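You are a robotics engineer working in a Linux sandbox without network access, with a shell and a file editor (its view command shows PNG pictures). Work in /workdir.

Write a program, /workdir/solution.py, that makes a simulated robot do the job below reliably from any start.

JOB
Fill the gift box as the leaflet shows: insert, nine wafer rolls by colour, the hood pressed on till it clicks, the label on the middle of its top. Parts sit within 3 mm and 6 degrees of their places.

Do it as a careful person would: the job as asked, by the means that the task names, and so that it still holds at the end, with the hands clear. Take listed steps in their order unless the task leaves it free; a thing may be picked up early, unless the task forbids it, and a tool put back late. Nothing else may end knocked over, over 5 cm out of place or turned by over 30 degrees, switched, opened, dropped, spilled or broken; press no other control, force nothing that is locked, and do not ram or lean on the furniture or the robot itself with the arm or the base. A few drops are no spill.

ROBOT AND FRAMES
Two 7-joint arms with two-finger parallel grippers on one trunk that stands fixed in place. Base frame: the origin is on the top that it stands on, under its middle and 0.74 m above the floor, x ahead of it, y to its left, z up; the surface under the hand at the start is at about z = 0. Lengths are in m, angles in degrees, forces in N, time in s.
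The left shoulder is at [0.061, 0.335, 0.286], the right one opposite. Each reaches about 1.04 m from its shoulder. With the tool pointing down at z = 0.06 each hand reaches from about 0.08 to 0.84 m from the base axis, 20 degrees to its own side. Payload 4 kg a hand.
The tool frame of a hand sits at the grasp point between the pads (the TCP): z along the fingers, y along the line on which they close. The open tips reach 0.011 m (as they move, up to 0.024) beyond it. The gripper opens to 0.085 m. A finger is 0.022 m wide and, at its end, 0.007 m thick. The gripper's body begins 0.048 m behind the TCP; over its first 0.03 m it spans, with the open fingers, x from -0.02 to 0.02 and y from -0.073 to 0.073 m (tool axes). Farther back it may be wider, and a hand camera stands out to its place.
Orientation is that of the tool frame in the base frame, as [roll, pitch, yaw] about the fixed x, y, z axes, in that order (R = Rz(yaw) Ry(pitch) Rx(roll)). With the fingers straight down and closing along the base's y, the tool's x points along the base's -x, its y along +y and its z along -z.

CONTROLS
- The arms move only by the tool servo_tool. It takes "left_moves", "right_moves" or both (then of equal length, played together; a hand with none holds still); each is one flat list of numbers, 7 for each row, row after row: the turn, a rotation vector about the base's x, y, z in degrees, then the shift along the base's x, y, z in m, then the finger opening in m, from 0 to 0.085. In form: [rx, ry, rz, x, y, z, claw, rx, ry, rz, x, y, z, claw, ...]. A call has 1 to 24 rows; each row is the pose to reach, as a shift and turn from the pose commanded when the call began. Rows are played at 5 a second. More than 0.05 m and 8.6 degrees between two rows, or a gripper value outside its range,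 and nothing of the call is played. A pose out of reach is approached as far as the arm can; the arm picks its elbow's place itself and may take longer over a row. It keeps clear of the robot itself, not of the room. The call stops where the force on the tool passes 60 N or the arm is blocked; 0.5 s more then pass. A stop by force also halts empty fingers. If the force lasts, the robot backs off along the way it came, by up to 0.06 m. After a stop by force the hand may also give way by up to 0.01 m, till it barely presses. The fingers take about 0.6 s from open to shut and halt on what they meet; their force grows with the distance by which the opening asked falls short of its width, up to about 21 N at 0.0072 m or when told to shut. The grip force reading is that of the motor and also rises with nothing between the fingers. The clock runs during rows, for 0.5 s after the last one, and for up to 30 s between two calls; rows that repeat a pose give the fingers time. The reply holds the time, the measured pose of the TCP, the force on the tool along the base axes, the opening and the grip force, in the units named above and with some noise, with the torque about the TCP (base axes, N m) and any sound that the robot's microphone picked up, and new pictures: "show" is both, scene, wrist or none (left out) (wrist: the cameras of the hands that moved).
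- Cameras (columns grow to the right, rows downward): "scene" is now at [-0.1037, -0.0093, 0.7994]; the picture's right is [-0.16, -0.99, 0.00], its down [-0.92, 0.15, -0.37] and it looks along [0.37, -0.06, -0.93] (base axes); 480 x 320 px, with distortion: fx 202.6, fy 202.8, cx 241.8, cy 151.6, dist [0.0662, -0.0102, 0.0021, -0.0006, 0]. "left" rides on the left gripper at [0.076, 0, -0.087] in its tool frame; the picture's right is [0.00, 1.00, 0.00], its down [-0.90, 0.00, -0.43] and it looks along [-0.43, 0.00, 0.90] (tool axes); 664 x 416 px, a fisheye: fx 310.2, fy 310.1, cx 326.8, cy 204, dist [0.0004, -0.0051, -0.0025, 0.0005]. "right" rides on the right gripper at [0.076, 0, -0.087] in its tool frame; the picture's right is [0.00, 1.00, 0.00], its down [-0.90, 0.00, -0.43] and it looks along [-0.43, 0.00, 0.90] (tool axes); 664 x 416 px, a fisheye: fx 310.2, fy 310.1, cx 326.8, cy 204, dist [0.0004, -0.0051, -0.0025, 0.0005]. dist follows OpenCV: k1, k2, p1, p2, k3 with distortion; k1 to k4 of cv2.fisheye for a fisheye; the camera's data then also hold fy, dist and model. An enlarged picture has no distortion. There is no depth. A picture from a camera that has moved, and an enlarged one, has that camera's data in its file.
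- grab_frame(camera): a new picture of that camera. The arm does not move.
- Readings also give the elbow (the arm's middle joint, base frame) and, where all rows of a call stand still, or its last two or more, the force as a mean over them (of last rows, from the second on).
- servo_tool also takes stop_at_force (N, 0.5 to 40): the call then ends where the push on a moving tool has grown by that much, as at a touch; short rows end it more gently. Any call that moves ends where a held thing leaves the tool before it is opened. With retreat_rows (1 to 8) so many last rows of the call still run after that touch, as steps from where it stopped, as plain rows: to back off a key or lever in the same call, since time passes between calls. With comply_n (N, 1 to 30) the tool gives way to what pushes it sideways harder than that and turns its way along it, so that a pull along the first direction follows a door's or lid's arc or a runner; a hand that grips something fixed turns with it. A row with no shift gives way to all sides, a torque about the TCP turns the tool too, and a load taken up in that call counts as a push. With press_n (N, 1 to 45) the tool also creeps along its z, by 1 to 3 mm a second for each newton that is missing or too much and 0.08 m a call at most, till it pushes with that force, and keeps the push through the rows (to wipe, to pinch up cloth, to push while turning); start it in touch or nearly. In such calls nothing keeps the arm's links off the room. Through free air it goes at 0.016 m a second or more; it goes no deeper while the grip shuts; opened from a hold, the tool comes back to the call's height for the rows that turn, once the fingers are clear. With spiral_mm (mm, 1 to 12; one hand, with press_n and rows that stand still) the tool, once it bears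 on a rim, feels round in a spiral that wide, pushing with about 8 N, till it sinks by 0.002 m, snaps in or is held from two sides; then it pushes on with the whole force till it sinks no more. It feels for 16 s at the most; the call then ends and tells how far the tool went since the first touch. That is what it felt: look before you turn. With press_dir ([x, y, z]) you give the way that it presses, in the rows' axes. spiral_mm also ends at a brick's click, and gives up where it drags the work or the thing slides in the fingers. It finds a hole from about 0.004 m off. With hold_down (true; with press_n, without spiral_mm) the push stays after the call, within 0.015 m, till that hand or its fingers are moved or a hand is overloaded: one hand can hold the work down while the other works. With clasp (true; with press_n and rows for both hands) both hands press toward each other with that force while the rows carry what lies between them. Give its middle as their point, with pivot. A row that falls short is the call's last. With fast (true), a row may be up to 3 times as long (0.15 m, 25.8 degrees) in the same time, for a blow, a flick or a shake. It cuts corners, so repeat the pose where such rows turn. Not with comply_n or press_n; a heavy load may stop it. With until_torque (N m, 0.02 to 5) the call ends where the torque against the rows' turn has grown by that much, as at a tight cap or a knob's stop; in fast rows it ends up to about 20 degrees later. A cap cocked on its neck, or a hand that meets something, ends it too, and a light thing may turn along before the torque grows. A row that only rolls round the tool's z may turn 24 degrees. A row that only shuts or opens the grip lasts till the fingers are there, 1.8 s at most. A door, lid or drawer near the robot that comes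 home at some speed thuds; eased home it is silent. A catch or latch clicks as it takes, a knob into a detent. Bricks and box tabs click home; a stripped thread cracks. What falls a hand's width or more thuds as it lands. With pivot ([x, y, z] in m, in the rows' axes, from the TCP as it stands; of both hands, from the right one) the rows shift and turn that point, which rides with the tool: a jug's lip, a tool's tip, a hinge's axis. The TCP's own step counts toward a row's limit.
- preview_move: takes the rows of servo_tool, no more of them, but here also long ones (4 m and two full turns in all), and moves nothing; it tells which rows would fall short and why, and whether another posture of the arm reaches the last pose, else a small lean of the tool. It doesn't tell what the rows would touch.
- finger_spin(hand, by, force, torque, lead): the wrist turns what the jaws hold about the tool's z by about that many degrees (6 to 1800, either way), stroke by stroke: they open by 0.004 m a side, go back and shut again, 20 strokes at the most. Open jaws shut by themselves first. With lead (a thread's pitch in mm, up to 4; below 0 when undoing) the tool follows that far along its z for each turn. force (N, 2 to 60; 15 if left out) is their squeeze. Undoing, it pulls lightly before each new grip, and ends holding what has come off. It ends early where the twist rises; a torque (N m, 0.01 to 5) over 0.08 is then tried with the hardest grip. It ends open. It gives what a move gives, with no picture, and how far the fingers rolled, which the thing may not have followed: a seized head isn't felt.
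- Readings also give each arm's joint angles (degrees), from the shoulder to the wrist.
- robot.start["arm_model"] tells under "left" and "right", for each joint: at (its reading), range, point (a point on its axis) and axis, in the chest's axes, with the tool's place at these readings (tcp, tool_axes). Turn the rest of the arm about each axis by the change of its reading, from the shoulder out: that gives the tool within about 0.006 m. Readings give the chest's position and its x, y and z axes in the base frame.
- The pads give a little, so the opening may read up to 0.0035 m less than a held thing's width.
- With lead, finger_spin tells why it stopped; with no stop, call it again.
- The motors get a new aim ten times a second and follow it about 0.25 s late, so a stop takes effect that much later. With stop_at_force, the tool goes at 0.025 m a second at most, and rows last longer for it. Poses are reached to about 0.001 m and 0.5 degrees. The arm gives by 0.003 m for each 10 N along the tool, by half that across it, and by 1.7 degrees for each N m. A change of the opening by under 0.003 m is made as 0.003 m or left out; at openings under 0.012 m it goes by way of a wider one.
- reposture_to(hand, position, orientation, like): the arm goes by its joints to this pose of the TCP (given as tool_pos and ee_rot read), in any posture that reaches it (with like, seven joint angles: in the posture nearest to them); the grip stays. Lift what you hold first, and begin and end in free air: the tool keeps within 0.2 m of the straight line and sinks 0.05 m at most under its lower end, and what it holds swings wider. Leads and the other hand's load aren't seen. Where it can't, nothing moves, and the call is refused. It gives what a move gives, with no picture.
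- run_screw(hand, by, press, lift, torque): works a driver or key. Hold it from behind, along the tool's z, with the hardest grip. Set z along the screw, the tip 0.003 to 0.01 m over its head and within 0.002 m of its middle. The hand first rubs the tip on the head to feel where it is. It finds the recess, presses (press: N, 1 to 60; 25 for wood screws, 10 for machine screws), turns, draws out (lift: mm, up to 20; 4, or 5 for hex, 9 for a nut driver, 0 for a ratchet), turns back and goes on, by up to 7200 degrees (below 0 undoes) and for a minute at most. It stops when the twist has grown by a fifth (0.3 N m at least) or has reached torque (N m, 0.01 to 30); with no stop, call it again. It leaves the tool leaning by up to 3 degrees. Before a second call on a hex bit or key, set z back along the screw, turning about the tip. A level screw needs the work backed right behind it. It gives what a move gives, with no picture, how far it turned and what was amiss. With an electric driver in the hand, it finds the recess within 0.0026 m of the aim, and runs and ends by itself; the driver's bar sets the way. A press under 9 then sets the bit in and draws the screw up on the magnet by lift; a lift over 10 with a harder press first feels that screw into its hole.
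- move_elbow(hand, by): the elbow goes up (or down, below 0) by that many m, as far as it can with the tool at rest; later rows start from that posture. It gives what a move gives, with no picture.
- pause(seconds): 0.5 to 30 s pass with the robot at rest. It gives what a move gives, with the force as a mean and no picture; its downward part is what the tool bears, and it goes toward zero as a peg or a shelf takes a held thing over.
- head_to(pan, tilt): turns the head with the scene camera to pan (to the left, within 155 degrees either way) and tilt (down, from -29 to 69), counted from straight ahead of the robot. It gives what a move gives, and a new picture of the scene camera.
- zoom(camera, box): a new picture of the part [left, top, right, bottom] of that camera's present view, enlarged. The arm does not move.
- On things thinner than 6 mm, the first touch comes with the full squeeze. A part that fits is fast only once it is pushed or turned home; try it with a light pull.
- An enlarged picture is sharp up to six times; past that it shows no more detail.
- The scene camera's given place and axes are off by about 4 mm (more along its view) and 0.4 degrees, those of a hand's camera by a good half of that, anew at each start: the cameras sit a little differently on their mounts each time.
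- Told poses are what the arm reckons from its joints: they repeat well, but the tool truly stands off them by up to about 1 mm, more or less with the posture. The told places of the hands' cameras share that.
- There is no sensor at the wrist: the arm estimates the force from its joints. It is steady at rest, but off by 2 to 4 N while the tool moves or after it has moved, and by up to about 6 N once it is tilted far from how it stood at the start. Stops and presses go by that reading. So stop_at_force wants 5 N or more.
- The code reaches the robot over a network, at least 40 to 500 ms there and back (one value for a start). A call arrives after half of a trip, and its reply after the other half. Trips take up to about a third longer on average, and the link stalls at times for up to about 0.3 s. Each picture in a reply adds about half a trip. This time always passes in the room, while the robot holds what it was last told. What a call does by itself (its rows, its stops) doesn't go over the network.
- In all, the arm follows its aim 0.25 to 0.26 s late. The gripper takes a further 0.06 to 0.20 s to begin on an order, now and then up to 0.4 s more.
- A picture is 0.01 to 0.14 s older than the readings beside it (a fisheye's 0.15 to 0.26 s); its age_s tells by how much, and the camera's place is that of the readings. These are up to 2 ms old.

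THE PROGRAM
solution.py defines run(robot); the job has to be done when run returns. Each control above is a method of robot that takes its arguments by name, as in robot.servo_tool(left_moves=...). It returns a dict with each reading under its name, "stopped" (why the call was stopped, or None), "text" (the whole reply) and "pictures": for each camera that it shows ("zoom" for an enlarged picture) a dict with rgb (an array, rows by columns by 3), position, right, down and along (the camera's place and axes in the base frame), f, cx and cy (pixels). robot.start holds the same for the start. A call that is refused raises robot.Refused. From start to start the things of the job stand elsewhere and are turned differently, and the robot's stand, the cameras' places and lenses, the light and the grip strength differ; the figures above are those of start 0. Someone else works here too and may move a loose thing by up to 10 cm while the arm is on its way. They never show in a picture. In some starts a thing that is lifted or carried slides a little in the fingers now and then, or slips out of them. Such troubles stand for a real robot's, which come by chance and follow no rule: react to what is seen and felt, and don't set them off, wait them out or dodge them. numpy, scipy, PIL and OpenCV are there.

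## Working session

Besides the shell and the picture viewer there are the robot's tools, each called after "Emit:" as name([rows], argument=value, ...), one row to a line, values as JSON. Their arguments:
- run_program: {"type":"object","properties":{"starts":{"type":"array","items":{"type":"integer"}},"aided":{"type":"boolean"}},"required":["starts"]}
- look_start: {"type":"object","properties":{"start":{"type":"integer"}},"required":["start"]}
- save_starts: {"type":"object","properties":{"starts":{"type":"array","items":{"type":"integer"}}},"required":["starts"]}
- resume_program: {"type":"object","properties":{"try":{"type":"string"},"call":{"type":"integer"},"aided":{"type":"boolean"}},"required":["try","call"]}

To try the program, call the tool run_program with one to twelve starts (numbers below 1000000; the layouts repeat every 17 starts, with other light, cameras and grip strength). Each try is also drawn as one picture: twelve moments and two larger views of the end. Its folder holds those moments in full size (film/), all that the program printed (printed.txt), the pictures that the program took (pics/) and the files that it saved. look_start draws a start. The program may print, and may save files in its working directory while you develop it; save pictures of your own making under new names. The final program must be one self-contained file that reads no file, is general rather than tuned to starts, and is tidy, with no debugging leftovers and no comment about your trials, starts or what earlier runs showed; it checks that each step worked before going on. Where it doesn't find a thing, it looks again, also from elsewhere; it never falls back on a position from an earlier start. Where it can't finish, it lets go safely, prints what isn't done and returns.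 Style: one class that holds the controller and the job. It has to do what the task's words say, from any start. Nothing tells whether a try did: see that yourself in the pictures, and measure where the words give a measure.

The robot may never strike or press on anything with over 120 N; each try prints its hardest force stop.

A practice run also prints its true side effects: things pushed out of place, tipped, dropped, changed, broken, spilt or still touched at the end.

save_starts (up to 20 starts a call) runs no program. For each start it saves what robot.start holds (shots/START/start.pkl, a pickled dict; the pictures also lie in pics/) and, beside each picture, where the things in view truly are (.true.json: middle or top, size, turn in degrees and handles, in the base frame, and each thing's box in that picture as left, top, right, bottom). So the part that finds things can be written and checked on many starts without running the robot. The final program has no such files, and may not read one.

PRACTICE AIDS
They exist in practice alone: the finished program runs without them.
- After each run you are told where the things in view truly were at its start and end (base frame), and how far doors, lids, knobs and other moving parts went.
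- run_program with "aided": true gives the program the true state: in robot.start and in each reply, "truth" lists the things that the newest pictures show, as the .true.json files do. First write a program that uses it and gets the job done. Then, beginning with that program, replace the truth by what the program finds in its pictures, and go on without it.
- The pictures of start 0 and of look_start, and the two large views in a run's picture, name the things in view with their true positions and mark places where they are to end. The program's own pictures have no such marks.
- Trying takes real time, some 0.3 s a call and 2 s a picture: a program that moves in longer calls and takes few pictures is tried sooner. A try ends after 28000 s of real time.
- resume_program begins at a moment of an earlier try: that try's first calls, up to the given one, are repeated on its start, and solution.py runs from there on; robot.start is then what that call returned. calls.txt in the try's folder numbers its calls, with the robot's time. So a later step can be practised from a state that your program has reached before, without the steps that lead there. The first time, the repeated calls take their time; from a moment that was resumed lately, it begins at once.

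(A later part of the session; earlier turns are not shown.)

Emit:
run_program(starts=[2012,2013,2014,2015,2016,2017,2018,2019,2020,2021,2022,2023])

```text
start 2012: the program ran to its end; ended at 784 s after 386 calls; force stops 0; side effects: none; picture: runs/078_start2012/film.png
truly, at the start (base frame, m): gift box base middle [0.229, -0.049, 0.01], turned -75.0 degrees; holed insert middle [0.14, 0.191, 0.015], turned -68.0 degrees; pink wafer roll middle [0.16, -0.216, 0.048], turned -88.0 degrees; pink wafer roll middle [0.162, -0.268, 0.048], turned -88.0 degrees; pink wafer roll middle [0.163, -0.32, 0.048], turned -88.0 degrees; pink wafer roll middle [0.21, -0.215, 0.048], turned -88.0 degrees; chocolate wafer roll middle [0.212, -0.267, 0.048], turned -88.0 degrees; chocolate wafer roll middle [0.213, -0.319, 0.048], turned -88.0 degrees; green wafer roll middle [0.26, -0.213, 0.048], turned -88.0 degrees; green wafer roll middle [0.262, -0.265, 0.048], turned -88.0 degrees; green wafer roll middle [0.263, -0.317, 0.048], turned -88.0 degrees; gift label middle [0.331, 0.059, 0.046], turned -99.0 degrees; clear hood middle [0.279, 0.232, 0.043], turned -96.0 degrees; leaflet middle [0.528, -0.085, 0.133], turned -86.0 degrees; label block middle [0.357, 0.055, 0.023], turned -99.0 degrees; roll rack middle [0.212, -0.267, 0.015], turned -88.0 degrees
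truly, at the end (base frame, m): gift box base middle [0.229, -0.048, 0.01], turned -75.0 degrees; holed insert middle [0.229, -0.048, 0.019], turned 106.0 degrees; pink wafer roll middle [0.258, -0.107, 0.047], turned -163.0 degrees; pink wafer roll middle [0.223, -0.067, 0.047], turned -102.0 degrees; pink wafer roll middle [0.214, -0.036, 0.047], turned -72.0 degrees; pink wafer roll middle [0.224, 0.016, 0.047], turned -102.0 degrees; chocolate wafer roll middle [0.25, -0.076, 0.047], turned -90.0 degrees; chocolate wafer roll middle [0.233, -0.014, 0.047], turned -72.0 degrees; green wafer roll middle [0.241, -0.045, 0.047], turned -59.0 degrees; green wafer roll middle [0.231, -0.098, 0.047], turned -60.0 degrees; green wafer roll middle [0.206, -0.005, 0.047], turned -42.0 degrees; gift label middle [0.229, -0.049, 0.098], turned 139.0 degrees; clear hood middle [0.229, -0.048, 0.054], turned -75.0 degrees; tea towel middle [0.174, 0.52, 0.023], its own corners [[0.236, 0.621, 0.034], [0.122, 0.603, 0.001], [0.167, 0.472, 0.058], [0.27, 0.456, 0.005]], 26% lying open; roll rack middle [0.212, -0.267, 0.015], turned -88.0 degrees; leaflet middle [0.528, -0.085, 0.133], turned -86.0 degrees
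The gift box is filled, shut and labelled.

start 2013: the program ran to its end; ended at 746 s after 390 calls; force stops 0; side effects: none; picture: runs/078_start2013/film.png
truly, at the start (base frame, m): gift box base middle [0.215, -0.003, 0.01], turned -112.0 degrees; holed insert middle [0.171, 0.254, 0.015], turned 84.0 degrees; pink wafer roll middle [0.164, -0.209, 0.048], turned -90.0 degrees; pink wafer roll middle [0.164, -0.261, 0.048], turned -90.0 degrees; pink wafer roll middle [0.164, -0.313, 0.048], turned -90.0 degrees; pink wafer roll middle [0.214, -0.209, 0.048], turned -90.0 degrees; chocolate wafer roll middle [0.214, -0.261, 0.048], turned -90.0 degrees; chocolate wafer roll middle [0.214, -0.313, 0.048], turned -90.0 degrees; green wafer roll middle [0.264, -0.209, 0.048], turned -90.0 degrees; green wafer roll middle [0.264, -0.261, 0.048], turned -90.0 degrees; green wafer roll middle [0.264, -0.313, 0.048], turned -90.0 degrees; gift label middle [0.326, -0.01, 0.046], turned -94.0 degrees; clear hood middle [0.284, 0.233, 0.043], turned -102.0 degrees; leaflet middle [0.503, -0.075, 0.133], turned -90.0 degrees; label block middle [0.352, -0.012, 0.023], turned -94.0 degrees; roll rack middle [0.214, -0.261, 0.015], turned -90.0 degrees
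truly, at the end (base frame, m): gift box base middle [0.216, -0.004, 0.01], turned -111.0 degrees; holed insert middle [0.217, -0.004, 0.019], turned 68.0 degrees; pink wafer roll middle [0.203, -0.068, 0.047], turned -155.0 degrees; pink wafer roll middle [0.2, -0.015, 0.047], turned -141.0 degrees; pink wafer roll middle [0.212, 0.015, 0.047], turned -111.0 degrees; pink wafer roll middle [0.251, 0.051, 0.047], turned -141.0 degrees; chocolate wafer roll middle [0.217, -0.038, 0.047], turned -126.0 degrees; chocolate wafer roll middle [0.24, 0.02, 0.047], turned -111.0 degrees; green wafer roll middle [0.222, 0.044, 0.047], turned -52.0 degrees; green wafer roll middle [0.229, -0.008, 0.047], turned -112.0 degrees; green wafer roll middle [0.188, -0.045, 0.047], turned -81.0 degrees; gift label middle [0.217, -0.004, 0.096], turned 36.0 degrees; clear hood middle [0.216, -0.004, 0.053], turned -111.0 degrees; tea towel middle [0.174, 0.52, 0.023], its own corners [[0.236, 0.621, 0.034], [0.122, 0.603, 0.001], [0.167, 0.472, 0.058], [0.27, 0.456, 0.005]], 26% lying open; roll rack middle [0.214, -0.261, 0.015], turned -90.0 degrees; leaflet middle [0.503, -0.075, 0.133], turned -90.0 degrees
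The gift box is filled, shut and labelled.

start 2014: the program ran to its end; ended at 748 s after 394 calls; force stops 0; side effects: none; picture: runs/078_start2014/film.png
truly, at the start (base frame, m): gift box base middle [0.241, 0.013, 0.01], turned 17.0 degrees; holed insert middle [0.204, 0.194, 0.015], turned 99.0 degrees; pink wafer roll middle [0.21, -0.166, 0.048], turned -94.0 degrees; pink wafer roll middle [0.206, -0.217, 0.048], turned -94.0 degrees; pink wafer roll middle [0.202, -0.269, 0.048], turned -94.0 degrees; pink wafer roll middle [0.26, -0.169, 0.048], turned -94.0 degrees; chocolate wafer roll middle [0.256, -0.221, 0.048], turned -94.0 degrees; chocolate wafer roll middle [0.252, -0.273, 0.048], turned -94.0 degrees; green wafer roll middle [0.31, -0.173, 0.048], turned -94.0 degrees; green wafer roll middle [0.306, -0.225, 0.048], turned -94.0 degrees; green wafer roll middle [0.302, -0.277, 0.048], turned -94.0 degrees; gift label middle [0.402, 0.039, 0.046], turned -85.0 degrees; clear hood middle [0.336, 0.245, 0.043], turned -88.0 degrees; leaflet middle [0.586, -0.023, 0.133], turned -90.0 degrees; label block middle [0.428, 0.041, 0.023], turned -85.0 degrees
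truly, at the end (base frame, m): gift box base middle [0.241, 0.013, 0.01], turned 17.0 degrees; holed insert middle [0.241, 0.013, 0.019], turned -163.0 degrees; pink wafer roll middle [0.26, 0.006, 0.047], turned -90.0 degrees; pink wafer roll middle [0.299, 0.045, 0.047], turned -30.0 degrees; pink wafer roll middle [0.23, -0.003, 0.047], turned -179.0 degrees; pink wafer roll middle [0.176, 0.006, 0.047], turned -60.0 degrees; chocolate wafer roll middle [0.207, 0.015, 0.047], turned -20.0 degrees; chocolate wafer roll middle [0.269, 0.034, 0.047], turned 0.0 degrees; green wafer roll middle [0.238, 0.026, 0.047], turned -59.0 degrees; green wafer roll middle [0.29, 0.015, 0.047], turned -59.0 degrees; green wafer roll middle [0.199, -0.013, 0.047], turned -29.0 degrees; gift label middle [0.241, 0.013, 0.096], turned 16.0 degrees; clear hood middle [0.241, 0.013, 0.053], turned 17.0 degrees; tea towel middle [0.224, 0.57, 0.023], its own corners [[0.286, 0.671, 0.034], [0.172, 0.653, 0.001], [0.217, 0.522, 0.058], [0.32, 0.506, 0.005]], 26% lying open; roll rack middle [0.256, -0.221, 0.015], turned -94.0 degrees
The gift box is filled, shut and labelled.

start 2015: the program ran to its end; ended at 766 s after 411 calls; force stops 0; side effects: none; picture: runs/078_start2015/film.png
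truly, at the start (base frame, m): gift box base middle [0.311, -0.084, 0.01], turned -28.0 degrees; holed insert middle [0.245, 0.183, 0.015], turned 78.0 degrees; pink wafer roll middle [0.265, -0.268, 0.048], turned -90.0 degrees; pink wafer roll middle [0.265, -0.32, 0.048], turned -90.0 degrees; pink wafer roll middle [0.265, -0.372, 0.048], turned -90.0 degrees; pink wafer roll middle [0.315, -0.268, 0.048], turned -90.0 degrees; chocolate wafer roll middle [0.315, -0.32, 0.048], turned -90.0 degrees; chocolate wafer roll middle [0.315, -0.372, 0.048], turned -90.0 degrees; green wafer roll middle [0.365, -0.268, 0.048], turned -90.0 degrees; green wafer roll middle [0.365, -0.32, 0.048], turned -90.0 degrees; green wafer roll middle [0.365, -0.372, 0.048], turned -90.0 degrees; gift label middle [0.448, 0.015, 0.046], turned -99.0 degrees; clear hood middle [0.35, 0.142, 0.043], turned -99.0 degrees; leaflet middle [0.644, -0.021, 0.133], turned -90.0 degrees; label block middle [0.474, 0.011, 0.023], turned -99.0 degrees; roll rack middle [0.315, -0.32, 0.015], turned -90.0 degrees
truly, at the end (base frame, m): gift box base middle [0.315, -0.088, 0.01], turned -27.0 degrees; holed insert middle [0.316, -0.088, 0.019], turned -26.0 degrees; pink wafer roll middle [0.307, -0.07, 0.047], turned -55.0 degrees; pink wafer roll middle [0.336, -0.084, 0.047], turned -42.0 degrees; pink wafer roll middle [0.253, -0.069, 0.047], turned 168.0 degrees; pink wafer roll middle [0.367, -0.127, 0.047], turned -72.0 degrees; chocolate wafer roll middle [0.338, -0.113, 0.047], turned -57.0 degrees; chocolate wafer roll middle [0.282, -0.085, 0.047], turned -42.0 degrees; green wafer roll middle [0.365, -0.098, 0.047], turned -57.0 degrees; green wafer roll middle [0.278,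 -0.056, 0.047], turned -41.0 degrees; green wafer roll middle [0.31, -0.098, 0.047], turned -41.0 degrees; gift label middle [0.315, -0.088, 0.096], turned 154.0 degrees; clear hood middle [0.315, -0.088, 0.053], turned -27.0 degrees; tea towel middle [0.274, 0.47, 0.023], its own corners [[0.336, 0.571, 0.034], [0.222, 0.553, 0.001], [0.267, 0.422, 0.058], [0.37, 0.406, 0.005]], 26% lying open; roll rack middle [0.315, -0.32, 0.015], turned -90.0 degrees
The gift box is filled, shut and labelled.

start 2016: the program ran to its end; ended at 833 s after 399 calls; force stops 0; side effects: none; picture: runs/078_start2016/film.png
truly, at the start (base frame, m): gift box base middle [0.269, 0.012, 0.01], turned 178.0 degrees; holed insert middle [0.202, 0.268, 0.015], turned 119.0 degrees; pink wafer roll middle [0.215, -0.168, 0.048], turned -90.0 degrees; pink wafer roll middle [0.215, -0.22, 0.048], turned -90.0 degrees; pink wafer roll middle [0.215, -0.272, 0.048], turned -90.0 degrees; pink wafer roll middle [0.265, -0.168, 0.048], turned -90.0 degrees; chocolate wafer roll middle [0.265, -0.22, 0.048], turned -90.0 degrees; chocolate wafer roll middle [0.265, -0.272, 0.048], turned -90.0 degrees; green wafer roll middle [0.315, -0.168, 0.048], turned -90.0 degrees; green wafer roll middle [0.315, -0.22, 0.048], turned -90.0 degrees; green wafer roll middle [0.315, -0.272, 0.048], turned -90.0 degrees; gift label middle [0.387, 0.034, 0.046], turned -96.0 degrees; clear hood middle [0.338, 0.235, 0.043], turned -82.0 degrees; leaflet middle [0.567, -0.002, 0.133], turned -88.0 degrees; label block middle [0.412, 0.032, 0.023], turned -96.0 degrees; roll rack middle [0.265, -0.22, 0.015], turned -90.0 degrees
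truly, at the end (base frame, m): gift box base middle [0.271, 0.013, 0.01], turned 178.0 degrees; holed insert middle [0.271, 0.013, 0.019], turned 178.0 degrees; pink wafer roll middle [0.336, 0.023, 0.047], turned -108.0 degrees; pink wafer roll middle [0.288, 0.001, 0.047], turned 148.0 degrees; pink wafer roll middle [0.255, 0.0, 0.047], turned 163.0 degrees; pink wafer roll middle [0.208, 0.026, 0.047], turned -61.0 degrees; chocolate wafer roll middle [0.304, 0.025, 0.047], turned -61.0 degrees; chocolate wafer roll middle [0.24, 0.025, 0.047], turned -18.0 degrees; green wafer roll middle [0.272, 0.025, 0.047], turned -61.0 degrees; green wafer roll middle [0.32, -0.001, 0.047], turned -61.0 degrees; green wafer roll middle [0.223, 0.002, 0.047], turned -46.0 degrees; gift label middle [0.271, 0.012, 0.096], turned 164.0 degrees; clear hood middle [0.271, 0.013, 0.053], turned -2.0 degrees; tea towel middle [0.224, 0.57, 0.023], its own corners [[0.286, 0.671, 0.034], [0.172, 0.653, 0.001], [0.217, 0.522, 0.058], [0.32, 0.506, 0.005]], 26% lying open; roll rack middle [0.265, -0.22, 0.015], turned -90.0 degrees
The gift box is filled, shut and labelled.

start 2017: the program ran to its end; ended at 803 s after 409 calls; force stops 0; side effects: none; picture: runs/078_start2017/film.png
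truly, at the start (base frame, m): gift box base middle [0.272, 0.004, 0.01], turned 122.0 degrees; holed insert middle [0.213, 0.228, 0.015], turned 81.0 degrees; pink wafer roll middle [0.215, -0.168, 0.048], turned -90.0 degrees; pink wafer roll middle [0.215, -0.22, 0.048], turned -90.0 degrees; pink wafer roll middle [0.215, -0.272, 0.048], turned -90.0 degrees; pink wafer roll middle [0.265, -0.168, 0.048], turned -90.0 degrees; chocolate wafer roll middle [0.265, -0.22, 0.048], turned -90.0 degrees; chocolate wafer roll middle [0.265, -0.272, 0.048], turned -90.0 degrees; green wafer roll middle [0.315, -0.168, 0.048], turned -90.0 degrees; green wafer roll middle [0.315, -0.22, 0.048], turned -90.0 degrees; green wafer roll middle [0.315, -0.272, 0.048], turned -90.0 degrees; gift label middle [0.381, 0.076, 0.046], turned -105.0 degrees; clear hood middle [0.338, 0.246, 0.043], turned -98.0 degrees; leaflet middle [0.573, 0.01, 0.133], turned -94.0 degrees; label block middle [0.406, 0.069, 0.023], turned -105.0 degrees; roll rack middle [0.265, -0.22, 0.015], turned -90.0 degrees
truly, at the end (base frame, m): gift box base middle [0.275, 0.003, 0.01], turned 122.0 degrees; holed insert middle [0.275, 0.003, 0.019], turned 122.0 degrees; pink wafer roll middle [0.321, -0.044, 0.047], turned -103.0 degrees; pink wafer roll middle [0.252, 0.064, 0.047], turned -88.0 degrees; pink wafer roll middle [0.256, 0.01, 0.047], turned 92.0 degrees; pink wafer roll middle [0.275, -0.017, 0.047], turned -73.0 degrees; chocolate wafer roll middle [0.268, 0.037, 0.047], turned -58.0 degrees; chocolate wafer roll middle [0.303, -0.017, 0.047], turned -73.0 degrees; green wafer roll middle [0.239, 0.036, 0.047], turned -58.0 degrees; green wafer roll middle [0.286, 0.009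, 0.047], turned -57.0 degrees; green wafer roll middle [0.291, -0.045, 0.047], turned -41.0 degrees; gift label middle [0.274, 0.002, 0.098], turned 138.0 degrees; clear hood middle [0.275, 0.003, 0.054], turned -58.0 degrees; tea towel middle [0.224, 0.57, 0.023], its own corners [[0.286, 0.671, 0.034], [0.172, 0.653, 0.001], [0.217, 0.522, 0.058], [0.32, 0.506, 0.005]], 26% lying open; roll rack middle [0.265, -0.22, 0.015], turned -90.0 degrees
The gift box is filled, shut and labelled.

start 2018: the program ran to its end; ended at 811 s after 394 calls; force stops 0; side effects: none; picture: runs/078_start2018/film.png
truly, at the start (base frame, m): gift box base middle [0.241, 0.054, 0.01], turned 10.0 degrees; holed insert middle [0.18, 0.302, 0.015], turned -87.0 degrees; pink wafer roll middle [0.215, -0.068, 0.048], turned -90.0 degrees; pink wafer roll middle [0.215, -0.12, 0.048], turned -90.0 degrees; pink wafer roll middle [0.215, -0.172, 0.048], turned -90.0 degrees; pink wafer roll middle [0.265, -0.068, 0.048], turned -90.0 degrees; chocolate wafer roll middle [0.265, -0.12, 0.048], turned -90.0 degrees; chocolate wafer roll middle [0.265, -0.172, 0.048], turned -90.0 degrees; green wafer roll middle [0.315, -0.068, 0.048], turned -90.0 degrees; green wafer roll middle [0.315, -0.12, 0.048], turned -90.0 degrees; green wafer roll middle [0.315, -0.172, 0.048], turned -90.0 degrees; gift label middle [0.387, 0.157, 0.046], turned -103.0 degrees; clear hood middle [0.334, 0.293, 0.043], turned -36.0 degrees; leaflet middle [0.585, 0.195, 0.133], turned -88.0 degrees; label block middle [0.412, 0.151, 0.023], turned -103.0 degrees; roll rack middle [0.265, -0.12, 0.015], turned -90.0 degrees
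truly, at the end (base frame, m): gift box base middle [0.246, 0.054, 0.01], turned 10.0 degrees; holed insert middle [0.245, 0.054, 0.019], turned 10.0 degrees; pink wafer roll middle [0.229, 0.063, 0.047], turned -80.0 degrees; pink wafer roll middle [0.311, 0.053, 0.047], turned -80.0 degrees; pink wafer roll middle [0.185, 0.031, 0.047], turned -66.0 degrees; pink wafer roll middle [0.26, 0.069, 0.047], turned -80.0 degrees; chocolate wafer roll middle [0.216, 0.036, 0.047], turned -65.0 degrees; chocolate wafer roll middle [0.28, 0.047, 0.047], turned -67.0 degrees; green wafer roll middle [0.197, 0.058, 0.047], turned -65.0 degrees; green wafer roll middle [0.248, 0.042, 0.047], turned -65.0 degrees; green wafer roll middle [0.292, 0.075, 0.047], turned -65.0 degrees; gift label middle [0.244, 0.053, 0.096], turned 23.0 degrees; clear hood middle [0.246, 0.054, 0.053], turned 10.0 degrees; tea towel middle [0.224, 0.67, 0.023], its own corners [[0.286, 0.771, 0.034], [0.172, 0.753, 0.001], [0.217, 0.622, 0.058], [0.32, 0.606, 0.005]], 26% lying open; roll rack middle [0.265, -0.12, 0.015], turned -90.0 degrees
The gift box is filled, shut and labelled.

start 2019: the program ran to its end; ended at 243 s after 120 calls; force stops 0; side effects: none; picture: runs/078_start2019/film.png
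truly, at the start (base frame, m): gift box base middle [0.197, 0.014, 0.01], turned 137.0 degrees; holed insert middle [0.162, 0.322, 0.015], turned 79.0 degrees; pink wafer roll middle [0.165, -0.118, 0.048], turned -90.0 degrees; pink wafer roll middle [0.165, -0.17, 0.048], turned -90.0 degrees; pink wafer roll middle [0.165, -0.222, 0.048], turned -90.0 degrees; pink wafer roll middle [0.215, -0.118, 0.048], turned -90.0 degrees; chocolate wafer roll middle [0.215, -0.17, 0.048], turned -90.0 degrees; chocolate wafer roll middle [0.215, -0.222, 0.048], turned -90.0 degrees; green wafer roll middle [0.265, -0.118, 0.048], turned -90.0 degrees; green wafer roll middle [0.265, -0.17, 0.048], turned -90.0 degrees; green wafer roll middle [0.265, -0.222, 0.048], turned -90.0 degrees; gift label middle [0.342, 0.103, 0.046], turned -81.0 degrees; clear hood middle [0.281, 0.342, 0.043], turned 102.0 degrees; leaflet middle [0.528, 0.087, 0.133], turned -88.0 degrees; label block middle [0.367, 0.107, 0.023], turned -81.0 degrees; roll rack middle [0.215, -0.17, 0.015], turned -90.0 degrees
truly, at the end (base frame, m): gift box base middle [0.197, 0.014, 0.01], turned 137.0 degrees; holed insert middle [0.202, 0.01, 0.027], turned -43.0 degrees; pink wafer roll middle [0.165, -0.118, 0.048], turned -90.0 degrees; pink wafer roll middle [0.165, -0.17, 0.048], turned -90.0 degrees; pink wafer roll middle [0.165, -0.222, 0.048], turned -90.0 degrees; pink wafer roll middle [0.215, -0.118, 0.048], turned -90.0 degrees; chocolate wafer roll middle [0.215, -0.17, 0.048], turned -90.0 degrees; chocolate wafer roll middle [0.215, -0.222, 0.048], turned -90.0 degrees; green wafer roll middle [0.265, -0.118, 0.048], turned -90.0 degrees; green wafer roll middle [0.265, -0.17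, 0.048], turned -90.0 degrees; green wafer roll middle [0.265, -0.222, 0.048], turned -90.0 degrees; gift label middle [0.342, 0.103, 0.046], turned -81.0 degrees; clear hood middle [0.302, 0.342, 0.043], turned 102.0 degrees; tea towel middle [0.174, 0.62, 0.023], its own corners [[0.236, 0.721, 0.034], [0.122, 0.703, 0.001], [0.167, 0.572, 0.058], [0.27, 0.556, 0.005]], 26% lying open; roll rack middle [0.215, -0.17, 0.015], turned -90.0 degrees
Trouble: the insert does not sit in the base.
Trouble: no hand can take the hood.
Trouble: no hand can take the hood.
Trouble: no hand can take the hood.
Trouble: no hand can take the hood.
Not done: insert, pink rolls, chocolate rolls, green rolls, hood, pressing the hood, label, pressing the label, label on the middle

start 2020: the program ran to its end; ended at 738 s after 393 calls; force stops 0; side effects: none; picture: runs/078_start2020/film.png
truly, at the start (base frame, m): gift box base middle [0.32, 0.041, 0.01], turned -10.0 degrees; holed insert middle [0.243, 0.205, 0.015], turned -96.0 degrees; pink wafer roll middle [0.261, -0.17, 0.048], turned -89.0 degrees; pink wafer roll middle [0.262, -0.222, 0.048], turned -89.0 degrees; pink wafer roll middle [0.262, -0.274, 0.048], turned -89.0 degrees; pink wafer roll middle [0.311, -0.169, 0.048], turned -89.0 degrees; chocolate wafer roll middle [0.312, -0.221, 0.048], turned -89.0 degrees; chocolate wafer roll middle [0.312, -0.273, 0.048], turned -89.0 degrees; green wafer roll middle [0.361, -0.169, 0.048], turned -89.0 degrees; green wafer roll middle [0.362, -0.221, 0.048], turned -89.0 degrees; green wafer roll middle [0.362, -0.273, 0.048], turned -89.0 degrees; gift label middle [0.433, 0.047, 0.046], turned -91.0 degrees; clear hood middle [0.356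, 0.249, 0.043], turned -93.0 degrees; label block middle [0.459, 0.046, 0.023], turned -91.0 degrees; leaflet middle [0.608, -0.006, 0.133], turned -91.0 degrees; roll rack middle [0.312, -0.221, 0.015], turned -89.0 degrees
truly, at the end (base frame, m): gift box base middle [0.321, 0.042, 0.01], turned -9.0 degrees; holed insert middle [0.321, 0.042, 0.019], turned 171.0 degrees; pink wafer roll middle [0.303, 0.033, 0.047], turned -68.0 degrees; pink wafer roll middle [0.26, 0.064, 0.047], turned -57.0 degrees; pink wafer roll middle [0.386, 0.045, 0.047], turned -26.0 degrees; pink wafer roll middle [0.335, 0.027, 0.047], turned -68.0 degrees; chocolate wafer roll middle [0.292, 0.059, 0.047], turned -56.0 degrees; chocolate wafer roll middle [0.355, 0.05, 0.047], turned -56.0 degrees; green wafer roll middle [0.366, 0.023, 0.047], turned -68.0 degrees; green wafer roll middle [0.323, 0.055, 0.047], turned -56.0 degrees; green wafer roll middle [0.272, 0.038, 0.047], turned -39.0 degrees; gift label middle [0.321, 0.042, 0.096], turned 176.0 degrees; clear hood middle [0.321, 0.042, 0.053], turned -9.0 degrees; tea towel middle [0.274, 0.57, 0.023], its own corners [[0.336, 0.671, 0.034], [0.222, 0.653, 0.001], [0.267, 0.522, 0.058], [0.37, 0.506, 0.005]], 26% lying open; roll rack middle [0.312, -0.221, 0.015], turned -89.0 degrees
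The gift box is filled, shut and labelled.

start 2021: the program ran to its end; ended at 782 s after 385 calls; force stops 0; side effects: none; picture: runs/078_start2021/film.png
truly, at the start (base frame, m): gift box base middle [0.237, 0.052, 0.01], turned 152.0 degrees; holed insert middle [0.188, 0.314, 0.015], turned 65.0 degrees; pink wafer roll middle [0.215, -0.118, 0.048], turned -90.0 degrees; pink wafer roll middle [0.215, -0.17, 0.048], turned -90.0 degrees; pink wafer roll middle [0.215, -0.222, 0.048], turned -90.0 degrees; pink wafer roll middle [0.265, -0.118, 0.048], turned -90.0 degrees; chocolate wafer roll middle [0.265, -0.17, 0.048], turned -90.0 degrees; chocolate wafer roll middle [0.265, -0.222, 0.048], turned -90.0 degrees; green wafer roll middle [0.315, -0.118, 0.048], turned -90.0 degrees; green wafer roll middle [0.315, -0.17, 0.048], turned -90.0 degrees; green wafer roll middle [0.315, -0.222, 0.048], turned -90.0 degrees; gift label middle [0.375, 0.086, 0.046], turned -91.0 degrees; clear hood middle [0.33, 0.282, 0.043], turned -93.0 degrees; label block middle [0.401, 0.086, 0.023], turned -91.0 degrees; leaflet middle [0.572, -0.021, 0.133], turned -86.0 degrees; roll rack middle [0.265, -0.17, 0.015], turned -90.0 degrees
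truly, at the end (base frame, m): gift box base middle [0.242, 0.05, 0.01], turned 152.0 degrees; holed insert middle [0.242, 0.051, 0.019], turned -28.0 degrees; pink wafer roll middle [0.233, 0.069, 0.047], turned -72.0 degrees; pink wafer roll middle [0.179, 0.069, 0.047], turned 107.0 degrees; pink wafer roll middle [0.293, 0.011, 0.047], turned 63.0 degrees; pink wafer roll middle [0.262, 0.054, 0.047], turned -72.0 degrees; chocolate wafer roll middle [0.208, 0.056, 0.047], turned -57.0 degrees; chocolate wafer roll middle [0.265, 0.025, 0.047], turned -57.0 degrees; green wafer roll middle [0.205, 0.085, 0.047], turned -57.0 degrees; green wafer roll middle [0.291, 0.039, 0.047], turned -57.0 degrees; green wafer roll middle [0.236, 0.042, 0.047], turned -42.0 degrees; gift label middle [0.241, 0.051, 0.096], turned 160.0 degrees; clear hood middle [0.242, 0.05, 0.053], turned -28.0 degrees; tea towel middle [0.224, 0.62, 0.023], its own corners [[0.286, 0.721, 0.034], [0.172, 0.703, 0.001], [0.217, 0.572, 0.058], [0.32, 0.556, 0.005]], 26% lying open; roll rack middle [0.265, -0.17, 0.015], turned -90.0 degrees
The gift box is filled, shut and labelled.

start 2022: the program ran to its end; ended at 752 s after 400 calls; force stops 0; side effects: none; picture: runs/078_start2022/film.png
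truly, at the start (base frame, m): gift box base middle [0.287, -0.141, 0.01], turned -175.0 degrees; holed insert middle [0.267, 0.055, 0.015], turned 150.0 degrees; pink wafer roll middle [0.265, -0.268, 0.048], turned -90.0 degrees; pink wafer roll middle [0.265, -0.32, 0.048], turned -90.0 degrees; pink wafer roll middle [0.265, -0.372, 0.048], turned -90.0 degrees; pink wafer roll middle [0.315, -0.268, 0.048], turned -90.0 degrees; chocolate wafer roll middle [0.315, -0.32, 0.048], turned -90.0 degrees; chocolate wafer roll middle [0.315, -0.372, 0.048], turned -90.0 degrees; green wafer roll middle [0.365, -0.268, 0.048], turned -90.0 degrees; green wafer roll middle [0.365, -0.32, 0.048], turned -90.0 degrees; green wafer roll middle [0.365, -0.372, 0.048], turned -90.0 degrees; gift label middle [0.405, 0.019, 0.046], turned -123.0 degrees; clear hood middle [0.362, 0.189, 0.043], turned 171.0 degrees; label block middle [0.427, 0.005, 0.023], turned -123.0 degrees; leaflet middle [0.643, -0.189, 0.133], turned -90.0 degrees; roll rack middle [0.315, -0.32, 0.015], turned -90.0 degrees
truly, at the end (base frame, m): gift box base middle [0.289, -0.141, 0.01], turned -175.0 degrees; holed insert middle [0.289, -0.141, 0.019], turned -175.0 degrees; pink wafer roll middle [0.225, -0.134, 0.047], turned -25.0 degrees; pink wafer roll middle [0.274, -0.154, 0.047], turned -40.0 degrees; pink wafer roll middle [0.306, -0.152, 0.047], turned -26.0 degrees; pink wafer roll middle [0.352, -0.123, 0.047], turned -71.0 degrees; chocolate wafer roll middle [0.32, -0.125, 0.047], turned -55.0 degrees; chocolate wafer roll middle [0.256, -0.131, 0.047], turned -42.0 degrees; green wafer roll middle [0.338, -0.149, 0.047], turned -70.0 degrees; green wafer roll middle [0.288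, -0.128, 0.047], turned -56.0 degrees; green wafer roll middle [0.242, -0.157, 0.047], turned -40.0 degrees; gift label middle [0.289, -0.14, 0.096], turned 172.0 degrees; clear hood middle [0.289, -0.141, 0.053], turned -175.0 degrees; tea towel middle [0.274, 0.469, 0.023], its own corners [[0.337, 0.571, 0.034], [0.222, 0.553, 0.001], [0.267, 0.422, 0.058], [0.371, 0.406, 0.005]], 26% lying open; roll rack middle [0.315, -0.32, 0.015], turned -90.0 degrees; leaflet middle [0.643, -0.189, 0.133], turned -90.0 degrees
The gift box is filled, shut and labelled.

start 2023: the program ran to its end; ended at 817 s after 393 calls; force stops 0; side effects: none; picture: runs/078_start2023/film.png
truly, at the start (base frame, m): gift box base middle [0.246, -0.003, 0.01], turned 116.0 degrees; holed insert middle [0.193, 0.294, 0.015], turned -115.0 degrees; pink wafer roll middle [0.215, -0.168, 0.048], turned -90.0 degrees; pink wafer roll middle [0.215, -0.22, 0.048], turned -90.0 degrees; pink wafer roll middle [0.215, -0.272, 0.048], turned -90.0 degrees; pink wafer roll middle [0.265, -0.168, 0.048], turned -90.0 degrees; chocolate wafer roll middle [0.265, -0.22, 0.048], turned -90.0 degrees; chocolate wafer roll middle [0.265, -0.272, 0.048], turned -90.0 degrees; green wafer roll middle [0.315, -0.168, 0.048], turned -90.0 degrees; green wafer roll middle [0.315, -0.22, 0.048], turned -90.0 degrees; green wafer roll middle [0.315, -0.272, 0.048], turned -90.0 degrees; gift label middle [0.385, 0.103, 0.046], turned -104.0 degrees; clear hood middle [0.309, 0.214, 0.043], turned -93.0 degrees; leaflet middle [0.58, -0.001, 0.133], turned -88.0 degrees; label block middle [0.41, 0.097, 0.023], turned -104.0 degrees; roll rack middle [0.265, -0.22, 0.015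], turned -90.0 degrees
truly, at the end (base frame, m): gift box base middle [0.246, 0.002, 0.01], turned 116.0 degrees; holed insert middle [0.246, 0.001, 0.019], turned 116.0 degrees; pink wafer roll middle [0.285, -0.051, 0.047], turned -109.0 degrees; pink wafer roll middle [0.23, 0.065, 0.047], turned -94.0 degrees; pink wafer roll middle [0.242, -0.019, 0.047], turned 101.0 degrees; pink wafer roll middle [0.228, 0.01, 0.047], turned -64.0 degrees; chocolate wafer roll middle [0.271, -0.022, 0.047], turned -65.0 degrees; chocolate wafer roll middle [0.244, 0.036, 0.047], turned -79.0 degrees; green wafer roll middle [0.257, 0.006, 0.047], turned -64.0 degrees; green wafer roll middle [0.215, 0.039, 0.047], turned -49.0 degrees; green wafer roll middle [0.257, -0.047, 0.047], turned -49.0 degrees; gift label middle [0.246, 0.001, 0.096], turned 142.0 degrees; clear hood middle [0.246, 0.002, 0.053], turned 116.0 degrees; tea towel middle [0.224, 0.57, 0.023], its own corners [[0.286, 0.671, 0.034], [0.172, 0.653, 0.001], [0.217, 0.522, 0.058], [0.32, 0.506, 0.005]], 26% lying open; roll rack middle [0.265, -0.22, 0.015], turned -90.0 degrees
The gift box is filled, shut and labelled.
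```

```bash
cd /workdir; cp solution.py dev/clean_078.py
ls runs/078_start2012 runs/078_start2012/film | head -40; ls runs/078_start2012/pics | tail -8; tail -75 runs/078_start2012/calls.txt | awk '{printf "%s:%s ", $1, substr($4,1,4)}'
```

```text
runs/078_start2012:
calls.txt
film
film.png
pics
printed.txt
solution.py

runs/078_start2012/film:
00_0s.png
01_27s.png
02_76s.png
03_114s.png
04_151s.png
05_189s.png
06_266s.png
07_328s.png
08_408s.png
09_513s.png
10_706s.png
11_784s.png
399_zoom.json
399_zoom.png
406_zoom.json
406_zoom.png
426_zoom.json
426_zoom.png
428_zoom.json
428_zoom.png
311:serv 312:repo 313:serv 314:zoom 315:serv 316:serv 317:serv 318:serv 319:serv 320:serv 321:serv 322:serv 323:serv 324:repo 325:repo 326:serv 327:serv 328:serv 329:serv 330:repo 331:serv 332:repo 333:serv 334:serv 335:repo 336:serv 337:zoom 338:serv 339:serv 340:zoom 341:serv 342:serv 343:serv 344:serv 345:serv 346:serv 347:serv 348:serv 349:serv 350:serv 351:serv 352:serv 353:zoom 354:serv 355:serv 356:repo 357:serv 358:repo 359:serv 360:zoom 361:serv 362:serv 363:serv 364:serv 365:serv 366:serv 367:serv 368:serv 369:serv 370:serv 371:serv 372:serv 373:serv 374:serv 375:serv 376:serv 377:repo 378:serv 379:zoom 380:serv 381:zoom 382:serv 383:serv 384:repo 385:serv 
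```

View /workdir/runs/078_start2012/film.png

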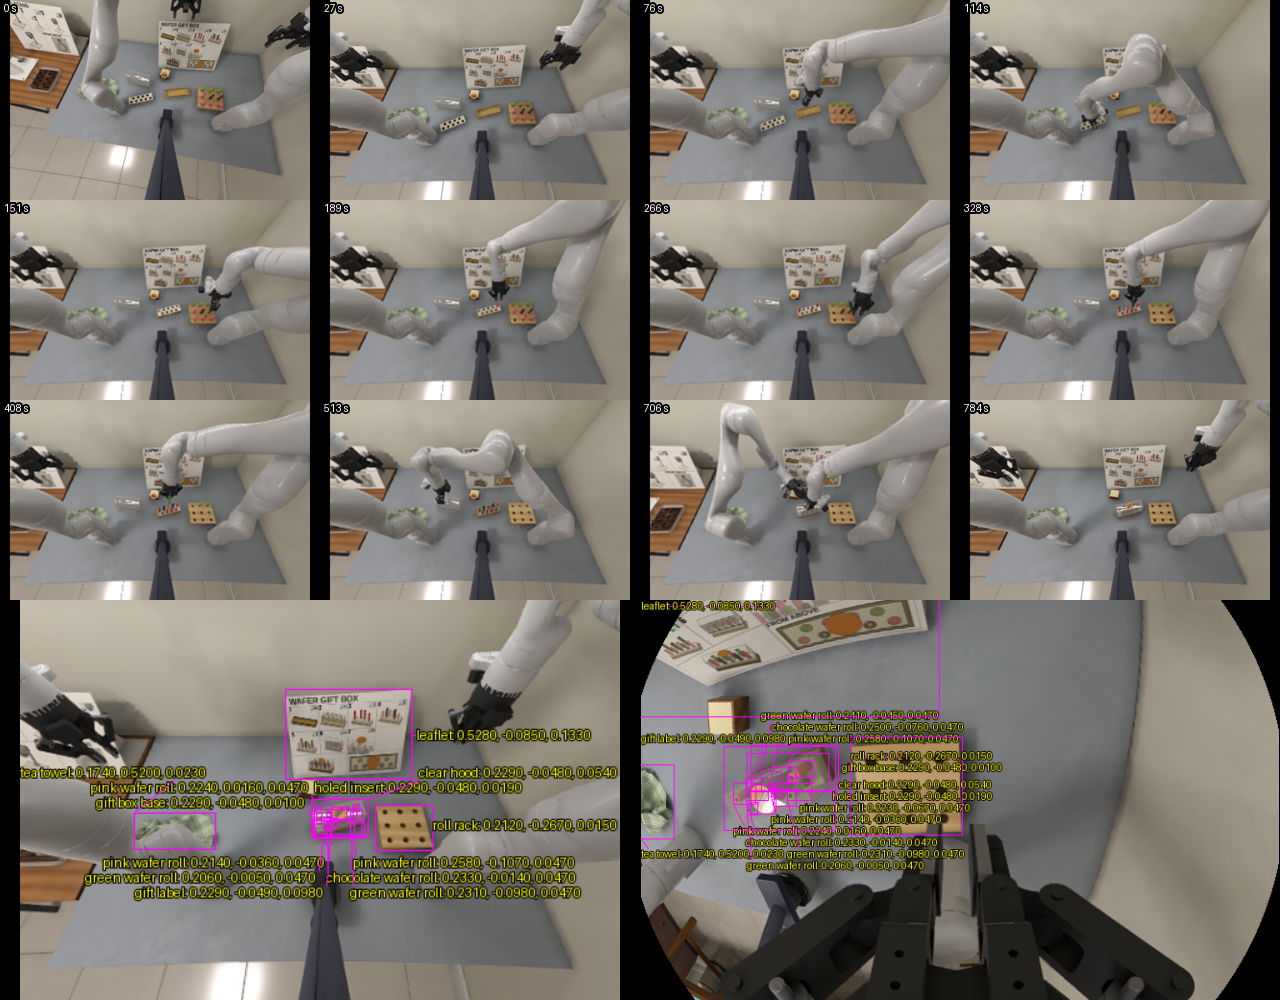

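```bash
cd /workdir; for d in runs/042_* runs/048_* runs/05[012]_*; do grep -h '^V' $d/log.txt | grep -o 'hood \[[^]]*\] y[-0-9]* t[0-9]*' | tr -s ' ' | awk '{printf "%s", $0; printf " | "}'; done | cut -c1-2500; echo; grep -h HEARD runs/05[012]_*/log.txt | cut -c1-160 | sort | uniq -c | sort -rn | head; sed -n 262,300p runs/078_start2012/calls.txt | awk '{printf "%s:%s:%s ", $1, $2, substr($4,1,4)}'
```

```text
hood [ 0. 0. 53.] y0 t0 | hood [ 0. 0. 53.] y0 t0 | hood [ 0. 0. 53.] y0 t0 | hood [ 0. -0. 53.] y0 t0 | hood [ 0. 0. 53.] y0 t0 | hood [ 0. 0. 53.] y0 t0 | hood [ 0. 0. 53.] y0 t0 | hood [-153.8 222.2 43. ] y-47 t0 | hood [ 0. 0. 53.] y0 t0 | hood [ 0. 0. 53.] y0 t0 | hood [ 0. -0. 53.] y0 t0 | hood [ 0. 0. 53.] y0 t0 | hood [ 0. 0. 53.] y0 t0 | hood [ 0. 0. 53.] y0 t0 | hood [ 0. 0. 53.] y0 t0 | hood [ 0. 0. 53.] y0 t0 | hood [ 0. -0. 53.] y0 t0 | hood [ 0.9 0.4 54. ] y-1 t0 | hood [ 0. -0. 53.] y0 t0 | hood [ 0. 0. 53.] y0 t0 | hood [ 0. 0. 53.] y0 t0 | hood [ 0. 0. 53.] y0 t0 | hood [ 0. -0. 53.] y0 t0 | hood [ 0. 0. 53.] y0 t0 | hood [ 0. 0. 53.] y0 t0 | hood [ 0. 0. 53.] y0 t0 | hood [ 0. -0. 53.] y0 t0 | hood [ 0. 0. 53.] y0 t0 | hood [-1.4 0.4 54. ] y0 t0 | hood [ 0. 0. 53.] y0 t0 | hood [ 0. 0. 53.] y0 t0 | hood [ 0. 0. 53.] y0 t0 | hood [ 0. 0. 53.] y0 t0 | hood [ 0. 0. 53.] y0 t0 | hood [ 0. 0. 53.] y0 t0 | hood [ 0. 0. 53.] y0 t0 | hood [ 0. 0. 53.] y0 t0 | hood [-0. 0. 53.] y-1 t0 | hood [ 0. -0. 53.] y0 t0 | hood [ 0. 0. 53.] y0 t0 | hood [ 0. 0. 53.] y0 t0 | hood [ 0. 0. 53.] y0 t0 | hood [-0. 0. 53.] y0 t0 | hood [ 0. -0. 53.] y0 t0 | hood [ 0. 0. 53.] y-1 t0 | hood [ 0. 0. 53.] y0 t0 | hood [ 0. 0. 53.] y0 t0 | hood [ 0. 0. 53.] y0 t0 | hood [ 0. 0. 53.] y0 t0 | hood [ 0. 0. 53.] y0 t0 | hood [ 0. -0. 53.] y0 t0 | hood [-0. 0. 53.] y0 t0 | hood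 [-0. 0. 53.] y0 t0 | hood [ 0. 0. 53.] y1 t0 | hood [ 0. 0. 53.] y0 t0 | hood [ 0. 0. 53.] y0 t0 | hood [ 0. 0. 53.] y0 t0 | hood [ 0. 0. 53.] y0 t0 | hood [ 0. 0. 53.] y0 t0 | hood [ 0. 0. 53.] y0 t0 | 

     36   HEARD servo_tool ['heard'] ['heard: snap']
      1   HEARD servo_tool ['heard'] ['heard: thud']
262:496.6:serv 263:496.9:zoom 264:499.5:serv 265:501.5:serv 266:503.5:serv 267:503.8:zoom 268:505.7:serv 269:513.1:repo 270:514.5:serv 271:514.8:zoom 272:516.4:serv 273:516.7:zoom 274:518.3:serv 275:521.1:serv 276:523.5:serv 277:524.9:serv 278:526.6:serv 279:529.9:repo 280:531.3:serv 281:531.6:zoom 282:534.5:serv 283:539.1:serv 284:539.4:zoom 285:541.2:serv 286:546.4:serv 287:548.4:serv 288:549.9:serv 289:551.5:serv 290:553.0:repo 291:554.4:serv 292:554.7:zoom 293:557.4:serv 294:560.3:serv 295:562.8:serv 296:564.1:serv 297:565.3:serv 298:566.9:serv 299:570.2:repo 300:571.6:serv 
```

```bash
cd /workdir && for s in 2012 2017 2013; do echo == $s; awk '{printf "%s:%s ", $1, substr($4,1,1)}' runs/078_start$s/calls.txt | tr ' ' '\n' | sed -n 250,312p | tr '\n' ' '; echo; done; d=$(ls -d runs/052_* | head -1); sed -n '/> press_hood/,/> place_label/p' $d/log.txt | grep -v ' err ' | cut -c1-170
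```

```text
== 2012
250:s 251:s 252:s 253:z 254:s 255:s 256:r 257:s 258:z 259:s 260:z 261:s 262:s 263:z 264:s 265:s 266:s 267:z 268:s 269:r 270:s 271:z 272:s 273:z 274:s 275:s 276:s 277:s 278:s 279:r 280:s 281:z 282:s 283:s 284:z 285:s 286:s 287:s 288:s 289:s 290:r 291:s 292:z 293:s 294:s 295:s 296:s 297:s 298:s 299:r 300:s 301:z 302:r 303:s 304:z 305:s 306:z 307:s 308:s 309:s 310:s 311:s 312:r 
== 2017
250:z 251:s 252:s 253:s 254:z 255:s 256:s 257:r 258:s 259:z 260:s 261:z 262:s 263:s 264:z 265:s 266:s 267:s 268:z 269:r 270:s 271:r 272:s 273:z 274:s 275:z 276:s 277:s 278:s 279:s 280:s 281:r 282:s 283:z 284:s 285:s 286:z 287:s 288:s 289:s 290:s 291:s 292:r 293:s 294:z 295:s 296:s 297:s 298:s 299:s 300:s 301:r 302:s 303:z 304:r 305:s 306:s 307:r 308:s 309:z 310:s 311:z 312:s 
== 2013
250:s 251:z 252:s 253:s 254:s 255:z 256:s 257:s 258:r 259:s 260:z 261:s 262:z 263:s 264:s 265:z 266:s 267:s 268:s 269:z 270:s 271:r 272:s 273:z 274:s 275:z 276:s 277:s 278:s 279:s 280:s 281:r 282:s 283:z 284:s 285:s 286:z 287:s 288:s 289:s 290:s 291:s 292:r 293:s 294:z 295:s 296:s 297:s 298:s 299:s 300:s 301:r 302:s 303:z 304:r 305:s 306:r 307:r 308:s 309:z 310:s 311:z 312:z 
> press_hood #295 []
  #296 550s ser r [212.3, -78.2, 141.4] [-179.7, 0.1, 89.3] F [-1.4, 2.2, -0.2] g 73.9 0.0   
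  #297 551s ser r [212.3, -78.1, 141.1] [-179.7, 0.2, 89.2] F [-1.4, 2.2, -0.1] g 0.0 34.6   
  #298 553s rep r [212.8, -78.0, 190.4] [179.8, 0.1, 89.2] F [-0.5, 1.0, -2.6] g 0.0 34.8 [59, 7, 0, 122, 0, 49, 30]  
  #299 554s ser r [212.6, -78.0, 189.9] [-179.8, -0.1, 88.8] F [-0.9, 1.3, -2.2] g 0.0 35.2   
  z300 fit insert 0.93 [213.1 -77.6 4.1|0.0 0.0 89.3] d [0.3 0.5 0.1|0.0 0.0 0.1] 
  #301 557s ser r [212.6, -77.5, 138.1] [-179.8, -0.1, 89.3] F [-0.5, 1.8, -2.0] g 0.0 34.3   
  #302 560s ser r [213.1, -77.0, 121.2] [179.7, -0.1, 89.3] F [-1.0, 2.0, -0.3] g 0.0 35.2 {'stop_at_force': 5} STOP stopped in row 11 (right hand): the force on the tool
  HEARD servo_tool ['heard'] ['heard: snap']
  #303 562s ser r [213.1, -76.0, 119.7] [179.7, -0.1, 89.3] F [-0.4, 2.0, 0.5] g 0.0 34.8 {'stop_at_force': 18} STOP stopped in row 7 (right hand): the force on the tool 
  #304 563s ser r [212.9, -78.0, 124.1] [-179.8, -0.1, 89.3] F [-0.4, -0.1, -1.7] g 0.0 34.6   
> place_label #304 []
```

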